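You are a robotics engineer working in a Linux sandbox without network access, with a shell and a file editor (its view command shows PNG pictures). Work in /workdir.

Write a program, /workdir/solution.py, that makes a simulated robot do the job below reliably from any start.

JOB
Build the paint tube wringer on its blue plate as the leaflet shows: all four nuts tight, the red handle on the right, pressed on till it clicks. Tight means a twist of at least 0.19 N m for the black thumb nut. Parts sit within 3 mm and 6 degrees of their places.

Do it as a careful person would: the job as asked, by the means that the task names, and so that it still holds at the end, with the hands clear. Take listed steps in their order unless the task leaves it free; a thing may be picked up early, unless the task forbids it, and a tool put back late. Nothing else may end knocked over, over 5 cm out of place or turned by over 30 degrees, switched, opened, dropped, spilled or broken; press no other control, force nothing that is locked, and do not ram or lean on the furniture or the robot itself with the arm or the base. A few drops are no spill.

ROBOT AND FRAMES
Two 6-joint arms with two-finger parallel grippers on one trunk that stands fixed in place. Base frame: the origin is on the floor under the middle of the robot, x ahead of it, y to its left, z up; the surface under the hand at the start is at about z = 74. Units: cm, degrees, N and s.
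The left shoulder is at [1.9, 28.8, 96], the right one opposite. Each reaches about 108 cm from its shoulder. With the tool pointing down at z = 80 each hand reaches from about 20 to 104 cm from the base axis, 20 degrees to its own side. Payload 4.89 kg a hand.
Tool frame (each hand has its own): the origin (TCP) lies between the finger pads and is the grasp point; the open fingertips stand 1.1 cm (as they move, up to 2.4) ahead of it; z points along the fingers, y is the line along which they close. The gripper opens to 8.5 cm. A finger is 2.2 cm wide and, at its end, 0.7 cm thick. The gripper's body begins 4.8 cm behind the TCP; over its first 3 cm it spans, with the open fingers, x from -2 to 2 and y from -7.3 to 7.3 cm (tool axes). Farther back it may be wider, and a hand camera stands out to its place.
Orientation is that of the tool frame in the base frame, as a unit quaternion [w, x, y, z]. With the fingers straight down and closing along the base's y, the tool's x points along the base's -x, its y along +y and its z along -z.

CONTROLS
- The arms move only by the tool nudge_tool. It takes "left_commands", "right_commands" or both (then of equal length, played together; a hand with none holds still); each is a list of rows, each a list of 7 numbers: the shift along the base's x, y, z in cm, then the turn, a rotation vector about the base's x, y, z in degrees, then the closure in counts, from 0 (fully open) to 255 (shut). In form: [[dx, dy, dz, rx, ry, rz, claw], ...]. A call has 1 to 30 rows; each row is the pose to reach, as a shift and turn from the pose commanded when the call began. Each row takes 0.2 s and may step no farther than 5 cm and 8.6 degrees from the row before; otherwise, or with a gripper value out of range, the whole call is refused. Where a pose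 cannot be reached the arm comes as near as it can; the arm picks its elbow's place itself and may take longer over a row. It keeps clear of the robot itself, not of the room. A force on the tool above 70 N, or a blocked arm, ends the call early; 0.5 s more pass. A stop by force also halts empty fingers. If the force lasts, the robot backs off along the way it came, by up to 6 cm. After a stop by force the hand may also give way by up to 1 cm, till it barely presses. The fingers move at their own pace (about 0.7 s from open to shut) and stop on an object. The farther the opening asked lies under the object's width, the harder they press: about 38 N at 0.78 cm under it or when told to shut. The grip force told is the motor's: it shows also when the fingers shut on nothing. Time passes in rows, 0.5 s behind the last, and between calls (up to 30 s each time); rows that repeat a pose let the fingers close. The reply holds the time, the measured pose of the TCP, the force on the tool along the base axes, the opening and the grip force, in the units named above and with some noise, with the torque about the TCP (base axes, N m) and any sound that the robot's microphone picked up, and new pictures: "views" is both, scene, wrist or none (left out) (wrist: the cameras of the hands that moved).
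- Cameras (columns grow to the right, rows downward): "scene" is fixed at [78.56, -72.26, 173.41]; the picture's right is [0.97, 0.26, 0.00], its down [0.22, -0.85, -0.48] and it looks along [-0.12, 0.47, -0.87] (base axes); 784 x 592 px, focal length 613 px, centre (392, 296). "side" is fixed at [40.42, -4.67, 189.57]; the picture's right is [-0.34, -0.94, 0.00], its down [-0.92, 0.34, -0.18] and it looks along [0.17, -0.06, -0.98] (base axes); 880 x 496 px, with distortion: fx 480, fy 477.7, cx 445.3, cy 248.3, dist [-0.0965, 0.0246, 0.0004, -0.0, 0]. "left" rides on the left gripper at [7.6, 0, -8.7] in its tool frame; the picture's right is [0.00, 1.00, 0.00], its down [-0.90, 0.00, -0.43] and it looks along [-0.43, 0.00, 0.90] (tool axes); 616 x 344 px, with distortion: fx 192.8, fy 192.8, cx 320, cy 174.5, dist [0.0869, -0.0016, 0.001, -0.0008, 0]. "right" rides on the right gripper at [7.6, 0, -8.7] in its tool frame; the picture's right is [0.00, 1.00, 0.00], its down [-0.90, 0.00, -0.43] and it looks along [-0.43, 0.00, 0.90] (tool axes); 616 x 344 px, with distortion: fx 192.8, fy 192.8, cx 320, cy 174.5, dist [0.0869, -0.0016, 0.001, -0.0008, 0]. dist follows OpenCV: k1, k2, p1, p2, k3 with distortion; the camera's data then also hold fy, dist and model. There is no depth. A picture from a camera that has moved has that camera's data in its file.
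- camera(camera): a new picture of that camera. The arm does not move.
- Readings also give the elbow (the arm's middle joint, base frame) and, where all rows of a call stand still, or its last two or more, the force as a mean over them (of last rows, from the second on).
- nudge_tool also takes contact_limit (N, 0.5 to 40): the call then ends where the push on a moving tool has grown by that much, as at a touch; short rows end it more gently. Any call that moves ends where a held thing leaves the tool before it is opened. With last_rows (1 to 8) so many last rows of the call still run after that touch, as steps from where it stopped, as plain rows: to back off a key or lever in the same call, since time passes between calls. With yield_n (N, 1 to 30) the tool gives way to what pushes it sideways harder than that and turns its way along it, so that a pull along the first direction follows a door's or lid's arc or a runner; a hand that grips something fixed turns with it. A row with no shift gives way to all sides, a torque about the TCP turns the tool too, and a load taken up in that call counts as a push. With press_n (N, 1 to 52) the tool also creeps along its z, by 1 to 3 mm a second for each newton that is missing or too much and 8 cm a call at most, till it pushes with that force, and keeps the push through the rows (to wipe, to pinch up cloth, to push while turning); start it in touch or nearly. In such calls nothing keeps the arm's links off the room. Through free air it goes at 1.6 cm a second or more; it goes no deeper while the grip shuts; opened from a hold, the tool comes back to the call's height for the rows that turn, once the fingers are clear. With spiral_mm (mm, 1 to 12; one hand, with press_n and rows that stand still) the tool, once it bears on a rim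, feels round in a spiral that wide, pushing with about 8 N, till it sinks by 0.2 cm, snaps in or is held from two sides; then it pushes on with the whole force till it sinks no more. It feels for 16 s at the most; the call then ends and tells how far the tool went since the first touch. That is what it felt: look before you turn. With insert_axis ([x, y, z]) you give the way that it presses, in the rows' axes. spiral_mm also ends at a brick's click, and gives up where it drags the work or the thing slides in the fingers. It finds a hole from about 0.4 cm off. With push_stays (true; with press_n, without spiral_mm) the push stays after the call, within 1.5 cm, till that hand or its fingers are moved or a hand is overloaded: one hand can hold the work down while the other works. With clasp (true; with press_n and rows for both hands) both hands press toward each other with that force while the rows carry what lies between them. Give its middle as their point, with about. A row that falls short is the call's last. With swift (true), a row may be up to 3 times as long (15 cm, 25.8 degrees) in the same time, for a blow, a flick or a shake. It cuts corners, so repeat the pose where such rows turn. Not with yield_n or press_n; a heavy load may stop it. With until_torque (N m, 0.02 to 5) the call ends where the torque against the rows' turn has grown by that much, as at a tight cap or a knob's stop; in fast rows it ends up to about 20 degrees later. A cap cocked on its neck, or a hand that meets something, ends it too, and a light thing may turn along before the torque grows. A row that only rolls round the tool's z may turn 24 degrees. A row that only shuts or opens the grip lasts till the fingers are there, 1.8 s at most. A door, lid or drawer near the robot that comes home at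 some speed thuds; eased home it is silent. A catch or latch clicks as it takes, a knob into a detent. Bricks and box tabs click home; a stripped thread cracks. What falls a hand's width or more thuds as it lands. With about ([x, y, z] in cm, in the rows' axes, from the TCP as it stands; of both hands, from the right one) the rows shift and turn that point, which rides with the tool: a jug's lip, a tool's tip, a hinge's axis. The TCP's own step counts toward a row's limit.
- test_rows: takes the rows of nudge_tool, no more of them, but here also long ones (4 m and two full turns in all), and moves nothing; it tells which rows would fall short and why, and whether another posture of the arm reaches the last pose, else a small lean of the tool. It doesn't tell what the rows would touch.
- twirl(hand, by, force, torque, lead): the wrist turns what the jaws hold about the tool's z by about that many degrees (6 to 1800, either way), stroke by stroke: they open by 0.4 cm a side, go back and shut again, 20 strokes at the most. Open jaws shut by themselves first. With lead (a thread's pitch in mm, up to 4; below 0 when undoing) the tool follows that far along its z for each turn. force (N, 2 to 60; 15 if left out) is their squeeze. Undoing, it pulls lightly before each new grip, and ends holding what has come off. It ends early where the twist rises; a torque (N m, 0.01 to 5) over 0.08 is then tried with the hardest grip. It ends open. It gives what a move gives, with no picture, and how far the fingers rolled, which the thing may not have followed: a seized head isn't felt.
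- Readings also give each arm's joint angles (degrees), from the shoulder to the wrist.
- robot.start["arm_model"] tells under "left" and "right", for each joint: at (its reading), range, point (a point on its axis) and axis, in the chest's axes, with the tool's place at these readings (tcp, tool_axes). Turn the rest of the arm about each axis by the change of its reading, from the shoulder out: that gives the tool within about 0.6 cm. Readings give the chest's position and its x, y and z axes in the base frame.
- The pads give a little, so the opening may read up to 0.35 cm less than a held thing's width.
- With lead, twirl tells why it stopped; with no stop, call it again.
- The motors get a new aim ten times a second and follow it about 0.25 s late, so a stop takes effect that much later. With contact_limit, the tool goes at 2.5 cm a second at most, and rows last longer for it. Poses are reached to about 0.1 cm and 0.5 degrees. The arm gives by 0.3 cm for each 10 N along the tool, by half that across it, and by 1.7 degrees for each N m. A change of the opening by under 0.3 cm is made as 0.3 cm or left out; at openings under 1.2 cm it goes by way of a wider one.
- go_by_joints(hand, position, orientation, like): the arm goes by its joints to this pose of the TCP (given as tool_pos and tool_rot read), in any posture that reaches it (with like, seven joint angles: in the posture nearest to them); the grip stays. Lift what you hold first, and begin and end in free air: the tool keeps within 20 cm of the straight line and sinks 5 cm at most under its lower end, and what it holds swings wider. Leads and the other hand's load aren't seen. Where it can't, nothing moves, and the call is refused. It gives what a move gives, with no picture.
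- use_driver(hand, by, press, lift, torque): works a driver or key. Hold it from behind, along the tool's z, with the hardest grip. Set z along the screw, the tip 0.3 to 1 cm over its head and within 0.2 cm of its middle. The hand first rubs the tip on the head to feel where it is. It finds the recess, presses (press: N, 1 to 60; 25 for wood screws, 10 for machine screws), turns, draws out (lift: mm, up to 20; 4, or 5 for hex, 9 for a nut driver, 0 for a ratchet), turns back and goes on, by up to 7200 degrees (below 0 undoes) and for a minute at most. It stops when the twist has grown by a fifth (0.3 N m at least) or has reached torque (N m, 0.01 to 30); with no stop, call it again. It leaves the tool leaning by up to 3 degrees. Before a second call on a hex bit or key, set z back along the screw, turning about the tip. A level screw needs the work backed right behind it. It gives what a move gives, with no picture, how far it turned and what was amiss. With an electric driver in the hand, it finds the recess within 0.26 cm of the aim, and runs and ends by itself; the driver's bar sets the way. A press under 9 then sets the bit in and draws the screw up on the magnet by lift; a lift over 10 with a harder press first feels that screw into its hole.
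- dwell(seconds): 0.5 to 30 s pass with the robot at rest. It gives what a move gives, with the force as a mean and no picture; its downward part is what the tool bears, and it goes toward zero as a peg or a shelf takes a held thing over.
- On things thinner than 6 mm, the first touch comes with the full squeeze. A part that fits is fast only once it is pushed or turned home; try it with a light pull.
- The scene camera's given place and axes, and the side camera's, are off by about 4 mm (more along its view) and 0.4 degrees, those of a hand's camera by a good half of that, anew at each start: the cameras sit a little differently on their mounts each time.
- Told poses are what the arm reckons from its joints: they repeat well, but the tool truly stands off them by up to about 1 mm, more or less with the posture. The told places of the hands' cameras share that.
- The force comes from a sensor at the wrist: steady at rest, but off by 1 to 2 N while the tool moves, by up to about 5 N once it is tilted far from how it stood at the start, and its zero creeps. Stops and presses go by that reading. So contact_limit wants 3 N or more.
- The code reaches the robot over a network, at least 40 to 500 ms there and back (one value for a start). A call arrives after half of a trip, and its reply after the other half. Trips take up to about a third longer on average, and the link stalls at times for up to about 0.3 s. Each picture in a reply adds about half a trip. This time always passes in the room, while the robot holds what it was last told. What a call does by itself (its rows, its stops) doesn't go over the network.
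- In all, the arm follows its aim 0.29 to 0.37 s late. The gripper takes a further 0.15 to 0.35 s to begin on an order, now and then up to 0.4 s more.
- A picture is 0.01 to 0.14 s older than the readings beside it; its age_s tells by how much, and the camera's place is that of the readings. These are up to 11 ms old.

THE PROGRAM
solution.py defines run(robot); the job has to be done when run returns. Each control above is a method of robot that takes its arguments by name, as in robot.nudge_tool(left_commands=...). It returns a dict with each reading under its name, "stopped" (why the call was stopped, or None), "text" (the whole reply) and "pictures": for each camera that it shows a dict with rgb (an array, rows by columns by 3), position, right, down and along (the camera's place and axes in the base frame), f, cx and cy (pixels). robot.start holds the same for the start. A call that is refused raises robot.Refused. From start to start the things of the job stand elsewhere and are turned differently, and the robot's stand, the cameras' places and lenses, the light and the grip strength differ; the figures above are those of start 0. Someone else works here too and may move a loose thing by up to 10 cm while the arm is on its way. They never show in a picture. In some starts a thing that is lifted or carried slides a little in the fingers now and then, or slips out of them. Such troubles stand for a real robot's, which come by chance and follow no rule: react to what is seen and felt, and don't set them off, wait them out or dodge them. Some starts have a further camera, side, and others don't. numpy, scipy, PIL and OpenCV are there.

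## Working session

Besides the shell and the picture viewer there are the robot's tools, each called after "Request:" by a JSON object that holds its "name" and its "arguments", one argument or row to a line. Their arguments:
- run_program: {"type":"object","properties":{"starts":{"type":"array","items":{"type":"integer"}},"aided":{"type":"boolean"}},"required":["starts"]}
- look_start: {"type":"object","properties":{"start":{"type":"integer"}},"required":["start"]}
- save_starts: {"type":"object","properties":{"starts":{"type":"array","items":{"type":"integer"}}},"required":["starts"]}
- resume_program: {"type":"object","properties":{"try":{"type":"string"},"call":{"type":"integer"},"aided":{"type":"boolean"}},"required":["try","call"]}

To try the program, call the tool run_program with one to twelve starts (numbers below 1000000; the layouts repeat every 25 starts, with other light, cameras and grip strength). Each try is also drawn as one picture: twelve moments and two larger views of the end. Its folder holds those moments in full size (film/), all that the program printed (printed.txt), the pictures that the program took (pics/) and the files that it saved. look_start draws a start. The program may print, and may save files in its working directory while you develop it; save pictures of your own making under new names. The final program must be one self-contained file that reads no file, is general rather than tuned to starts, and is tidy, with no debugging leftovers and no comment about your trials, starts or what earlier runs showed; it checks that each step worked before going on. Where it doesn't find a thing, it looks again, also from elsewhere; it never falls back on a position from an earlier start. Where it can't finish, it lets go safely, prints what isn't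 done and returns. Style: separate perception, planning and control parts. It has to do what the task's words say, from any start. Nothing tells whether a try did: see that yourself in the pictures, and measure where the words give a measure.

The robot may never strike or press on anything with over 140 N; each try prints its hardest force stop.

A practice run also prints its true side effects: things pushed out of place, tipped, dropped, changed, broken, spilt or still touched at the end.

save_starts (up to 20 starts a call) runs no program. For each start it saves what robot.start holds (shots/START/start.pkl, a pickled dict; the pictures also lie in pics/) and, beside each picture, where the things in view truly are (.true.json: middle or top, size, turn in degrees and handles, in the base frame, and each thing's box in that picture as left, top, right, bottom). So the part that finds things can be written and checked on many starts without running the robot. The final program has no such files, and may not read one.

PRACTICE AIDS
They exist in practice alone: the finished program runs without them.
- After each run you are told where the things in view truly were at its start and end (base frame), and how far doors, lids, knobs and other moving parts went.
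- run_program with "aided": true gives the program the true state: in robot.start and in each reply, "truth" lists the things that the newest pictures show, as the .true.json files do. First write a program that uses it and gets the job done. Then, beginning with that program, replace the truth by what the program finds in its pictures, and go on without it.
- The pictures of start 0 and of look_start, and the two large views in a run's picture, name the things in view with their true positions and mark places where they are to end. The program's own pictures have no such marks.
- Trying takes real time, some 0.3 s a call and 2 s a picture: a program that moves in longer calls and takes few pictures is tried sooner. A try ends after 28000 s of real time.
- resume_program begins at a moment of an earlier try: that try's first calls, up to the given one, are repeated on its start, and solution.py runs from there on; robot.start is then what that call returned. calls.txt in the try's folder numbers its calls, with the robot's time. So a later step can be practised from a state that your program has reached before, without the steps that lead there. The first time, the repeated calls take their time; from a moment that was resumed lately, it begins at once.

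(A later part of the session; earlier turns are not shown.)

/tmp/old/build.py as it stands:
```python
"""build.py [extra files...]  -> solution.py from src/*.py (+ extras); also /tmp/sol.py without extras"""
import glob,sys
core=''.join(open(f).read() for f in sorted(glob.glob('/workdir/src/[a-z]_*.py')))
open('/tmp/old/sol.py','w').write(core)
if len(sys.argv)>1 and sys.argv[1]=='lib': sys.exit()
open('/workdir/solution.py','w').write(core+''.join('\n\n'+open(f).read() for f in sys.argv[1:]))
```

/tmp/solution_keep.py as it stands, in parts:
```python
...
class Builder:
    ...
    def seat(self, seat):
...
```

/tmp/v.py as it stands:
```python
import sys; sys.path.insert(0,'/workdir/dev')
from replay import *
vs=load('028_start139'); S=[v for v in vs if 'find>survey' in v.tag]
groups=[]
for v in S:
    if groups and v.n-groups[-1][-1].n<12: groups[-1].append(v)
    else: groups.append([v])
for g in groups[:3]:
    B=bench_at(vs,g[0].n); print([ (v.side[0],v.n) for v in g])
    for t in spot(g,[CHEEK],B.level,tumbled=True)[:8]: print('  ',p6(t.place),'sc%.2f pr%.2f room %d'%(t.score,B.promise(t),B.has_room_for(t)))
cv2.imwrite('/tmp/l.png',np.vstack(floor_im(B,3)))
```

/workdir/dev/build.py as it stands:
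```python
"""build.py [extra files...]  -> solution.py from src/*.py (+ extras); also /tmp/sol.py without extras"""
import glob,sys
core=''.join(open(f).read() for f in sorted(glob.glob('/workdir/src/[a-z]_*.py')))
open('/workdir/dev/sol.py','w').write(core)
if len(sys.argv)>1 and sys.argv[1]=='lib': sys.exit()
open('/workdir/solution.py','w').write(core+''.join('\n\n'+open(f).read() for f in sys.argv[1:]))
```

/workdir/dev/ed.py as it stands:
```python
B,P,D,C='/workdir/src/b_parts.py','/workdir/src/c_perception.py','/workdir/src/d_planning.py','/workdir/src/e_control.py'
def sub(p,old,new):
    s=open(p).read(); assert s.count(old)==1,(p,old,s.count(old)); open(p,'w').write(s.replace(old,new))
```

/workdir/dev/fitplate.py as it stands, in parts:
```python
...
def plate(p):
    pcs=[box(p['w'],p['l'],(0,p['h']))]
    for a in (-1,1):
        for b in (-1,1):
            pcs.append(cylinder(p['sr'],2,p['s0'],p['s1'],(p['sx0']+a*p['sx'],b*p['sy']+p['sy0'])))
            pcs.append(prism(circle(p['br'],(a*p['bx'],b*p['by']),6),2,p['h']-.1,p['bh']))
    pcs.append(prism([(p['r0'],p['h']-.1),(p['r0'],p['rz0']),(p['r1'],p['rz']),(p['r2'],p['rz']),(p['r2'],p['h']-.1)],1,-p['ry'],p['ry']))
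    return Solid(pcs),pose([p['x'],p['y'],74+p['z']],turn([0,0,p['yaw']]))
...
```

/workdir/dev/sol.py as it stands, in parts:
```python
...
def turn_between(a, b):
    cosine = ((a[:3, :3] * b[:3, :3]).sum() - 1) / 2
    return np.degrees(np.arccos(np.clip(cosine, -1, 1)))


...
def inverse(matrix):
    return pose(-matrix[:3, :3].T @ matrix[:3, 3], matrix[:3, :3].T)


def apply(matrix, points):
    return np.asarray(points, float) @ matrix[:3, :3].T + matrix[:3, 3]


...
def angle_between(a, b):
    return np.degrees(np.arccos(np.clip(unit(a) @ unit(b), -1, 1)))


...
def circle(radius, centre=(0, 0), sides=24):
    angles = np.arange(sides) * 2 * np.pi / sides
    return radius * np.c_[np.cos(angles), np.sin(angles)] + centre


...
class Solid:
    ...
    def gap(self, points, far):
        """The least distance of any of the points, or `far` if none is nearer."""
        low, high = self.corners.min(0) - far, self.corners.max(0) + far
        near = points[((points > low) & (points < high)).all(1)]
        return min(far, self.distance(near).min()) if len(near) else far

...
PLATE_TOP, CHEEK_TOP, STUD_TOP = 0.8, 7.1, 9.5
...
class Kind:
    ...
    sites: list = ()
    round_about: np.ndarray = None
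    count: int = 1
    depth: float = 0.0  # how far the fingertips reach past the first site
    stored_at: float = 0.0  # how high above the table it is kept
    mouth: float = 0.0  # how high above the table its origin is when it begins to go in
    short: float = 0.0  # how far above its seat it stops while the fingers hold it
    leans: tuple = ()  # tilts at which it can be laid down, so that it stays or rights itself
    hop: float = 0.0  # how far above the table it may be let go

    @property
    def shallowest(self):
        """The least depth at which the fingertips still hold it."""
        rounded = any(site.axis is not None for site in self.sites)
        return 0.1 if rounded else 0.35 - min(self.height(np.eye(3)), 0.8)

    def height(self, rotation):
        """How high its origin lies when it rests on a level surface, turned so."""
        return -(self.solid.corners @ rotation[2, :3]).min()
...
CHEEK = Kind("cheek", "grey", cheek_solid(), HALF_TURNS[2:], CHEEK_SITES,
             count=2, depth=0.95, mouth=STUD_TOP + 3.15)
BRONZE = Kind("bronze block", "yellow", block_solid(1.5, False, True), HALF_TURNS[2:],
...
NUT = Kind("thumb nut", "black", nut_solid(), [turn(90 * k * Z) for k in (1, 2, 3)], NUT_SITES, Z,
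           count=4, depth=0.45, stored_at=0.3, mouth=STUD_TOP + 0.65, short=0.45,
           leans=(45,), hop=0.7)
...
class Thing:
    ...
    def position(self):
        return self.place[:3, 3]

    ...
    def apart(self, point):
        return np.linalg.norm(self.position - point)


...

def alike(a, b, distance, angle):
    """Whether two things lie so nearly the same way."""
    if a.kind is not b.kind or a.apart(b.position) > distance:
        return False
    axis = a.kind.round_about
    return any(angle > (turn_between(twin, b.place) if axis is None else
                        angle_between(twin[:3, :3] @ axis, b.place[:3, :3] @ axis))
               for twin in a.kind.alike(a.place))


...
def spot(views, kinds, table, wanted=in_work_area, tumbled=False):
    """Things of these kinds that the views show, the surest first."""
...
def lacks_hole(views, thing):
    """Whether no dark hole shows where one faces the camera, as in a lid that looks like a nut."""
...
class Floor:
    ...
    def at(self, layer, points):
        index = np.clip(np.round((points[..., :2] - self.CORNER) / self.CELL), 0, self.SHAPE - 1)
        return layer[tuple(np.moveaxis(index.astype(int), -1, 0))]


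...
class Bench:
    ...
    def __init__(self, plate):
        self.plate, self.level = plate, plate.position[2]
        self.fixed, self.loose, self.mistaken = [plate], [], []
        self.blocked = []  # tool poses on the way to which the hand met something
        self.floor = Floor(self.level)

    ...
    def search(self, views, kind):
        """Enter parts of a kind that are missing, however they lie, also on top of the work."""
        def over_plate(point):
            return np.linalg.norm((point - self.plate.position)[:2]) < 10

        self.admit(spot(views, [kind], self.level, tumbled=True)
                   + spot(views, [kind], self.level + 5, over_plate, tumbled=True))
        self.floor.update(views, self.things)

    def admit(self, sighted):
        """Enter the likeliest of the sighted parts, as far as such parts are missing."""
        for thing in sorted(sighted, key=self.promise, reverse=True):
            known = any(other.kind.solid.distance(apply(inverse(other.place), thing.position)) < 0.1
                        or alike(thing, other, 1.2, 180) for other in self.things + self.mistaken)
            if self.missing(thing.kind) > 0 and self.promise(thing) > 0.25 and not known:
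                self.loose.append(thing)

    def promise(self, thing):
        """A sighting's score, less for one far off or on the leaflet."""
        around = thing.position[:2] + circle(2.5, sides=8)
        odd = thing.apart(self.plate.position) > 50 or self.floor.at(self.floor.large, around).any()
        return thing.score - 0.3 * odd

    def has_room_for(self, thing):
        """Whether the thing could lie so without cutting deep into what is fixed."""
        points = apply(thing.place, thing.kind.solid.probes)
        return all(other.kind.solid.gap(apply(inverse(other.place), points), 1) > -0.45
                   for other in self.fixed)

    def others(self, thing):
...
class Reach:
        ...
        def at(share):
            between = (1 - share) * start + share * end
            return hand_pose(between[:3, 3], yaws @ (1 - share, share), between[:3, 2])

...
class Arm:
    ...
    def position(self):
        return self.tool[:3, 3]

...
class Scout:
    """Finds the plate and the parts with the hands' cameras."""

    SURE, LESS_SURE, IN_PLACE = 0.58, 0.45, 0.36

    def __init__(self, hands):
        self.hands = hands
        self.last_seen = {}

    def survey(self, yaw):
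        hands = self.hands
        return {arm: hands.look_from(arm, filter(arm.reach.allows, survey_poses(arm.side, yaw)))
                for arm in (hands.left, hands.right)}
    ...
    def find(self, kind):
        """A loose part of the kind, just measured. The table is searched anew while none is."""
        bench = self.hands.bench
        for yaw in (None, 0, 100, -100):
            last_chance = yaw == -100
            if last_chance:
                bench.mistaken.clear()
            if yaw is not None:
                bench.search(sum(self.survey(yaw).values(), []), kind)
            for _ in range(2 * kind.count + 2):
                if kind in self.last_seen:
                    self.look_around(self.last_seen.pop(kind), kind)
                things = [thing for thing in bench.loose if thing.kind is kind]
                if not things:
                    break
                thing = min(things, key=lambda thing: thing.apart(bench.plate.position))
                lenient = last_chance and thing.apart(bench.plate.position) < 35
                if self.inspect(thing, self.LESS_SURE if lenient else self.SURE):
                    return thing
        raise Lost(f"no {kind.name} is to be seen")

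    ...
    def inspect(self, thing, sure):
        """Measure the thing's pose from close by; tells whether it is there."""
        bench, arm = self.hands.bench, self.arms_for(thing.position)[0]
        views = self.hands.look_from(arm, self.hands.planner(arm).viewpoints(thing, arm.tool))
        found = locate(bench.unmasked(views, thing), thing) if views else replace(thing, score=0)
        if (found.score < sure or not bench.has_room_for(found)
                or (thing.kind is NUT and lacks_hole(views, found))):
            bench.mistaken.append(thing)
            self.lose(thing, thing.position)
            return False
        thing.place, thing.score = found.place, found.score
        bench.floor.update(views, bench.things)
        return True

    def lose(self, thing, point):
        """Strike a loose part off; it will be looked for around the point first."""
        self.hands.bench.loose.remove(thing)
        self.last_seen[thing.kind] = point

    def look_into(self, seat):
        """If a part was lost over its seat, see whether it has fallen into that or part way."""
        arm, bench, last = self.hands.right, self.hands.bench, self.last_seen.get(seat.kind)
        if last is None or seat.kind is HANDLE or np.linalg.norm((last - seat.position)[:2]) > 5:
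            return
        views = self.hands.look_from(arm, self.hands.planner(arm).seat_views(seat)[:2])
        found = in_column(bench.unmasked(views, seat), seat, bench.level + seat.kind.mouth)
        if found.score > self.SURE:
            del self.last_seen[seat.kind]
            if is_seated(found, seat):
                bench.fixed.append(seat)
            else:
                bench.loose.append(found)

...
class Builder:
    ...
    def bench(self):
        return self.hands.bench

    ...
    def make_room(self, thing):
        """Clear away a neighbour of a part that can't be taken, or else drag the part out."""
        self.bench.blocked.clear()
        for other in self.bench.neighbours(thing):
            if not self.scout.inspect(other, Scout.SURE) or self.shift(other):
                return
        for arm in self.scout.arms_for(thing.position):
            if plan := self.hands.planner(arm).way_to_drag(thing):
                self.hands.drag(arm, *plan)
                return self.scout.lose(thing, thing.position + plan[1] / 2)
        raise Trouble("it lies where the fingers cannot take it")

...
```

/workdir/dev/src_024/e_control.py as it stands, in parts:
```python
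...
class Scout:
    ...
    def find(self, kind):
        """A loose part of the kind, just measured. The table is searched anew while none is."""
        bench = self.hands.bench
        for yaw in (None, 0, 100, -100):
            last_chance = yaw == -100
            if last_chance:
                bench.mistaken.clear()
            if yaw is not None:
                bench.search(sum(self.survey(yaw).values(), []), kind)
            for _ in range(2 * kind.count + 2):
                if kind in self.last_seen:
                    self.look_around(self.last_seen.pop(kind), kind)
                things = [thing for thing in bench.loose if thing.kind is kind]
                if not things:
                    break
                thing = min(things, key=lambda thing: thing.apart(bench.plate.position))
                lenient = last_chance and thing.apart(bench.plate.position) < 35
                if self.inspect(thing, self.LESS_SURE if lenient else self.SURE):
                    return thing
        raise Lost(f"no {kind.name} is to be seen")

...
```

View /tmp/l.png

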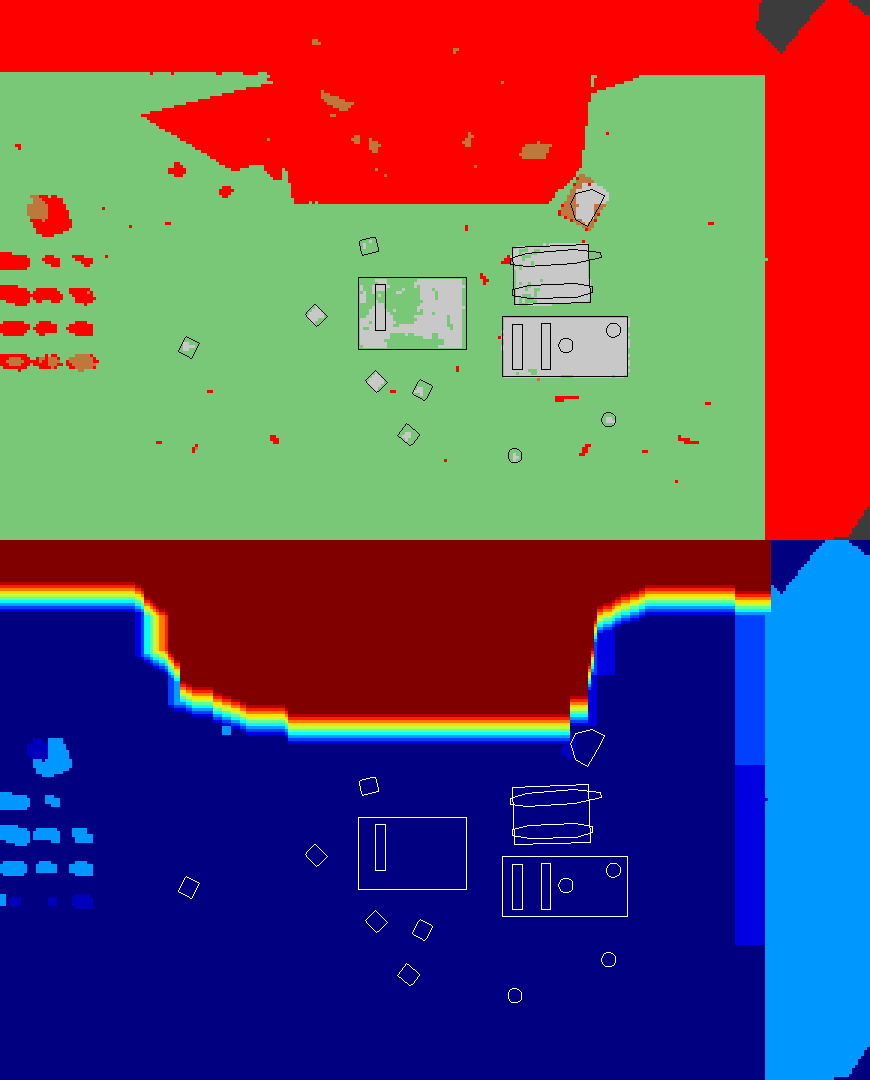

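```bash
cd /workdir/dev; cp -r ../src src_027; python - <<'E'
from ed import *
sub(B,'''    hop: float = 0.0  # how far above the table it may be let go
''','''    hop: float = 0.0  # how far above the table it may be let go
    sure: float = 0.58  # the score from which a close look is believed; lower if the part mirrors
''')
sub(B,"count=2, depth=0.95, mouth=STUD_TOP + 3.15)","count=2, depth=0.95, mouth=STUD_TOP + 3.15, sure=0.51)")
sub(P,'''def alike(a, b, distance, angle):
    """Whether two things lie so nearly the same way."""
    if a.kind is not b.kind or a.apart(b.position) > distance:
        return False
    axis = a.kind.round_about
    return any(angle > (turn_between(twin, b.place) if axis is None else
                        angle_between(twin[:3, :3] @ axis, b.place[:3, :3] @ axis))
               for twin in a.kind.alike(a.place))
''','''def coincide(a, b, distance):
    """Whether two things are of one kind and so near each other."""
    return a.kind is b.kind and a.apart(b.position) <= distance


def alike(a, b, distance, angle):
    """Whether two things lie so nearly the same way."""
    axis = a.kind.round_about
    return coincide(a, b, distance) and any(
        angle > (turn_between(twin, b.place) if axis is None else
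                 angle_between(twin[:3, :3] @ axis, b.place[:3, :3] @ axis))
        for twin in a.kind.alike(a.place))


def clash(a, b):
    """Whether two things could not both lie where they do."""
    points = apply(inverse(b.place) @ a.place, a.kind.solid.probes)
    return coincide(a, b, 0.5) or b.kind.solid.gap(points, 1) < -0.45
''')
sub(P,"or alike(thing, other, 1.2, 180) for other","or coincide(thing, other, 1.2) for other")
sub(P,'''        """A sighting's score, less for one far off or on the leaflet."""
        around = thing.position[:2] + circle(2.5, sides=8)
        odd = thing.apart(self.plate.position) > 50 or self.floor.at(self.floor.large, around).any()
        return thing.score - 0.3 * odd

    def has_room_for(self, thing):
        """Whether the thing could lie so without cutting deep into what is fixed."""
        points = apply(thing.place, thing.kind.solid.probes)
        return all(other.kind.solid.gap(apply(inverse(other.place), points), 1) > -0.45
                   for other in self.fixed)
''','''        """A sighting's score, less for one far off, on the leaflet or inside another thing."""
        around = thing.position[:2] + circle(2.5, sides=8)
        on_leaflet = min(2 * self.floor.at(self.floor.large, around).mean(), 1)
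        far_off = thing.apart(self.plate.position) > 50
        inside = any(clash(thing, other) for other in self.things)
        return thing.score - 0.3 * max(on_leaflet, far_off) - 0.2 * inside

    def reconsider(self, kind, least):
        """Forget which sightings were mistaken; take the best back if it scored high enough."""
        doubtful = [thing for thing in self.mistaken if thing.kind is kind and thing.score > least]
        self.loose += sorted(doubtful, key=lambda thing: thing.score)[-1:]
        self.mistaken.clear()
''')
sub(C,"    SURE, LESS_SURE, IN_PLACE = 0.58, 0.45, 0.36\n","    LESS_SURE, IN_PLACE = 0.45, 0.36\n")
sub(C,'''                bench.mistaken.clear()
''','''                bench.reconsider(kind, self.LESS_SURE)
''')
sub(C,'''                lenient = last_chance and thing.apart(bench.plate.position) < 35
                if self.inspect(thing, self.LESS_SURE if lenient else self.SURE):
''','''                lenient = last_chance and thing.apart(bench.plate.position) < 44
                if self.inspect(thing, self.LESS_SURE if lenient else kind.sure):
''')
sub(C,'''        if (found.score < sure or not bench.has_room_for(found)
                or (thing.kind is NUT and lacks_hole(views, found))):
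            bench.mistaken.append(thing)
            self.lose(thing, thing.position)
            return False
        thing.place, thing.score = found.place, found.score
''','''        false = (any(clash(found, other) for other in bench.fixed)
                 or thing.kind is NUT and lacks_hole(views, found))
        thing.score = 0 if false else found.score
        if thing.score < sure:
            bench.mistaken.append(thing)
            self.lose(thing, thing.position)
            return False
        thing.place = found.place
''')
sub(C,"if found.score > self.SURE:","if found.score > seat.kind.sure:")
sub(C,"self.scout.inspect(other, Scout.SURE)","self.scout.inspect(other, other.kind.sure)")
E
cd ..; grep -n "SURE\|has_room_for" src/*.py dev/log.py dev/sab.py; python dev/build.py lib && python dev/lint.py; sed -i 's/B.has_room_for(t)/not any(clash(t,o) for o in B.things)/' /tmp/v.py; OMP_NUM_THREADS=1 python /tmp/v.py; cat dev/sab.py
```

```text
src/e_control.py:253:    LESS_SURE, IN_PLACE = 0.45, 0.36
src/e_control.py:323:                bench.reconsider(kind, self.LESS_SURE)
src/e_control.py:334:                if self.inspect(thing, self.LESS_SURE if lenient else kind.sure):
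unused: ['run']
undefined: {'slack'}
2295 lines
[('l', 76), ('l', 78), ('l', 80), ('l', 82), ('r', 85), ('r', 87), ('r', 89), ('r', 91), ('r', 93), ('r', 95), ('r', 97), ('r', 99)]
   [73.48 -3.69 77.96  0.   -0.    0.4 ] sc0.66 pr0.46 room 0
   [ 92.45  20.95  77.2   -0.    -0.   137.77] sc0.63 pr0.63 room 1
   [ 69.53  -8.59  75.06 -69.18  69.44 -69.44] sc0.52 pr0.32 room 0
   [  75.11  -33.15   75.78 -130.57  123.91   -0.  ] sc0.49 pr0.29 room 0
   [ 93.67   6.8   73.83 -69.36  69.16 -69.16] sc0.43 pr0.13 room 1
   [ 94.18 -28.22  73.85 -90.    -0.8    0.8 ] sc0.42 pr0.12 room 1
   [ 98.06 -30.47  79.32  69.77 -68.51 -68.51] sc0.41 pr0.11 room 1
   [ 93.74 -14.5   74.53 -90.     1.06  -1.06] sc0.41 pr0.11 room 1
[('l', 162), ('l', 164), ('l', 166), ('l', 168), ('r', 171), ('r', 173), ('r', 175), ('r', 177), ('r', 179), ('r', 181), ('r', 183), ('r', 185)]
   [73.5  -3.62 77.84  0.    0.    0.47] sc0.68 pr0.48 room 0
   [ 92.61  21.06  77.06  -0.    -0.   137.69] sc0.65 pr0.57 room 1
   [  74.62  -33.41   76.01 -130.9   123.55   -0.  ] sc0.48 pr0.48 room 1
   [  76.08  -32.54   76.2  -131.7   122.7    -0.  ] sc0.45 pr0.25 room 0
   [  70.35  -14.82   74.31    0.06 -127.25 -127.25] sc0.44 pr0.44 room 1
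   [93.42  5.53 74.44 64.86 75.76 75.76] sc0.44 pr0.14 room 1
   [ 69.53  -7.88  73.89 -69.42  69.07 -69.07] sc0.41 pr0.41 room 1
   [ 75.22 -14.09  74.02 -69.94 -68.25  68.25] sc0.35 pr0.35 room 1
[('l', 254), ('l', 256), ('l', 258), ('l', 260), ('r', 263), ('r', 265), ('r', 267), ('r', 269), ('r', 271), ('r', 273), ('r', 275), ('r', 277)]
   [73.43 -3.7  77.84  0.    0.    0.13] sc0.64 pr0.44 room 0
   [ 92.59  20.89  76.76  -0.     0.   137.68] sc0.62 pr0.40 room 1
   [  75.64  -31.19   75.59 -132.14  122.23   -0.  ] sc0.58 pr0.38 room 0
   [ 93.3  -23.73  74.26 -64.15  76.72 -76.72] sc0.40 pr0.10 room 1
   [69.59 -9.36 73.11 69.27 69.3  69.3 ] sc0.40 pr0.40 room 1
   [ 93.79 -10.86  75.16  90.    -0.34  -0.34] sc0.37 pr0.07 room 1
   [ 34.67   4.67  78.69 180.     0.19  -0.  ] sc0.33 pr0.33 room 1
   [  73.21  -29.74   77.72  131.15 -123.29   -0.  ] sc0.33 pr0.33 room 1
# ---- development only: drop parts on purpose, to practise the recovery ----
_D = dict(rng=None, left=None, done=set())
_P_DROP = 0.4
_pick = Hands.pick_up
def _pu(self, arm, thing, grasp, tool):
    if _D['rng'] is None: _D['rng'] = np.random.default_rng(int(abs(self.right.robot.start['left_tool_pos'][0]) * 1000 + self.right.robot.start['pictures']['scene']['rgb'].sum()) % 2**31)
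    _D['left'] = None
    _pick(self, arm, thing, grasp, tool)
    step = len(self.bench.fixed)
    if step not in _D['done']:
        _D['done'].add(step)
        if _D['rng'].random() < _P_DROP: _D['left'] = int(_D['rng'].integers(0, 11)) if _D['rng'].random() < 0.5 or not grasp.fit_for_seat else 'late'
Hands.pick_up = _pu
_play = Arm.play
def _pl(self, poses, **options):
    if _D['left'] is None or self.grasp is None or options: return _play(self, poses, **options)
    if _D['left'] == 'late':
        if 'line_up' not in _stack() or len(poses) < 3: return _play(self, poses, **options)
        _D['left'] = max(0, len(poses) - 1 - int(_D['rng'].integers(0, 4)))
    if _D['left'] >= len(poses):
        _D['left'] -= len(poses); return _play(self, poses, **options)
    k, _D['left'] = _D['left'], None
    poses = (list(poses) + [poses[-1]] * 4)[:min(k + 4, 30)]
    rows = [[*map(float, t[:3, 3] - self.position), *map(float, turn_vector(t[:3, :3] @ self.tool[:3, :3].T)), self.claw if i < k else claw_for(self.opening + 0.9)] for i, t in enumerate(poses)]
    _note('   ! DROP', self.grasp.kind.name); print('(drop %s)' % self.grasp.kind.name)
    self.call(self.robot.nudge_tool, **{f'{self.side}_commands': rows})
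    self.call(self.robot.nudge_tool, **{f'{self.side}_commands': [[0] * 6 + [claw_for(self.grasp.width + 0.9)]] * 3})
    self.call(self.robot.nudge_tool, **{f'{self.side}_commands': [[0] * 6 + [255]]})
    raise Trouble('it has slipped out of the fingers')
Arm.play = _pl
# pretend once that a nut binds half way, to practise taking it off again
_twirl = Arm.twirl
def _tw(self, by, torque):
    if 'bind' not in _D: _D['bind'] = 2 if _D['rng'].random() < 0.35 else 0
    angle, met = _twirl(self, by, torque)
    if by in (120, 1800) and _D['bind']:
        _D['bind'] -= 1; _note('   ! FAKE BIND'); return angle, True
    return angle, met
Arm.twirl = _tw
```

```bash
cd /workdir/dev; python - <<'E'
from ed import *
sub(P,'''    def reconsider(self, kind, least):
        """Forget which sightings were mistaken; take the best back if it scored high enough."""
        doubtful = [thing for thing in self.mistaken if thing.kind is kind and thing.score > least]
        self.loose += sorted(doubtful, key=lambda thing: thing.score)[-1:]
        self.mistaken.clear()
''','''    def reconsider(self, kind):
        """Give the sightings that seemed mistaken another chance."""
        self.leads += [thing for thing in self.mistaken if thing.kind is kind]
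        self.mistaken.clear()
''')
sub(P,'''        self.blocked = []  # tool''','''        self.leads = []  # all sightings of the part that is being looked for
        self.blocked = []  # tool''')
sub(P,'''        self.admit(spot(views, [kind], self.level, tumbled=True)
                   + spot(views, [kind], self.level + 5, over_plate, tumbled=True))
''','''        self.leads += spot(views, [kind], self.level, tumbled=True)
        self.leads += spot(views, [kind], self.level + 5, over_plate, tumbled=True)
        self.admit(self.leads)
''')
sub(C,"bench.reconsider(kind, self.LESS_SURE)","bench.reconsider(kind)")
sub(C,'''        bench = self.hands.bench
        for yaw in (None, 0, 100, -100):''','''        bench = self.hands.bench
        bench.leads.clear()
        for yaw in (None, 0, 100, -100):''')
E
cd ..; python dev/build.py lib && python dev/lint.py; sed -n '/def find(self/,/def look_into/p' src/e_control.py
```

```text
unused: ['run']
undefined: {'slack'}
2297 lines
    def find(self, kind):
        """A loose part of the kind, just measured. The table is searched anew while none is."""
        bench = self.hands.bench
        bench.leads.clear()
        for yaw in (None, 0, 100, -100):
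            last_chance = yaw == -100
            if last_chance:
                bench.reconsider(kind)
            if yaw is not None:
                bench.search(sum(self.survey(yaw).values(), []), kind)
            for _ in range(2 * kind.count + 2):
                if kind in self.last_seen:
                    self.look_around(self.last_seen.pop(kind), kind)
                things = [thing for thing in bench.loose if thing.kind is kind]
                if not things:
                    break
                thing = min(things, key=lambda thing: thing.apart(bench.plate.position))
                lenient = last_chance and thing.apart(bench.plate.position) < 44
                if self.inspect(thing, self.LESS_SURE if lenient else kind.sure):
                    return thing
        raise Lost(f"no {kind.name} is to be seen")

    def look_around(self, point, kind):
        """Look for a missing part from several sides of where it was last."""
        bench, arm = self.hands.bench, self.arms_for(point)[0]
        if tools := self.hands.planner(arm).overlooks(point):
            bench.search(self.hands.look_from(arm, tools), kind)

    def inspect(self, thing, sure):
        """Measure the thing's pose from close by; tells whether it is there."""
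        bench, arm = self.hands.bench, self.arms_for(thing.position)[0]
        views = self.hands.look_from(arm, self.hands.planner(arm).viewpoints(thing, arm.tool))
        found = locate(bench.unmasked(views, thing), thing) if views else replace(thing, score=0)
        false = (any(clash(found, other) for other in bench.fixed)
                 or thing.kind is NUT and lacks_hole(views, found))
        thing.score = 0 if false else found.score
        if thing.score < sure:
            bench.mistaken.append(thing)
            self.lose(thing, thing.position)
            return False
        thing.place = found.place
        bench.floor.update(views, bench.things)
        return True

    def lose(self, thing, point):
        """Strike a loose part off; it will be looked for around the point first."""
        self.hands.bench.loose.remove(thing)
        self.last_seen[thing.kind] = point

    def look_into(self, seat):
```

```bash
cd /workdir; python dev/build.py dev/log.py dev/sab.py
```

```text
(no output)
```

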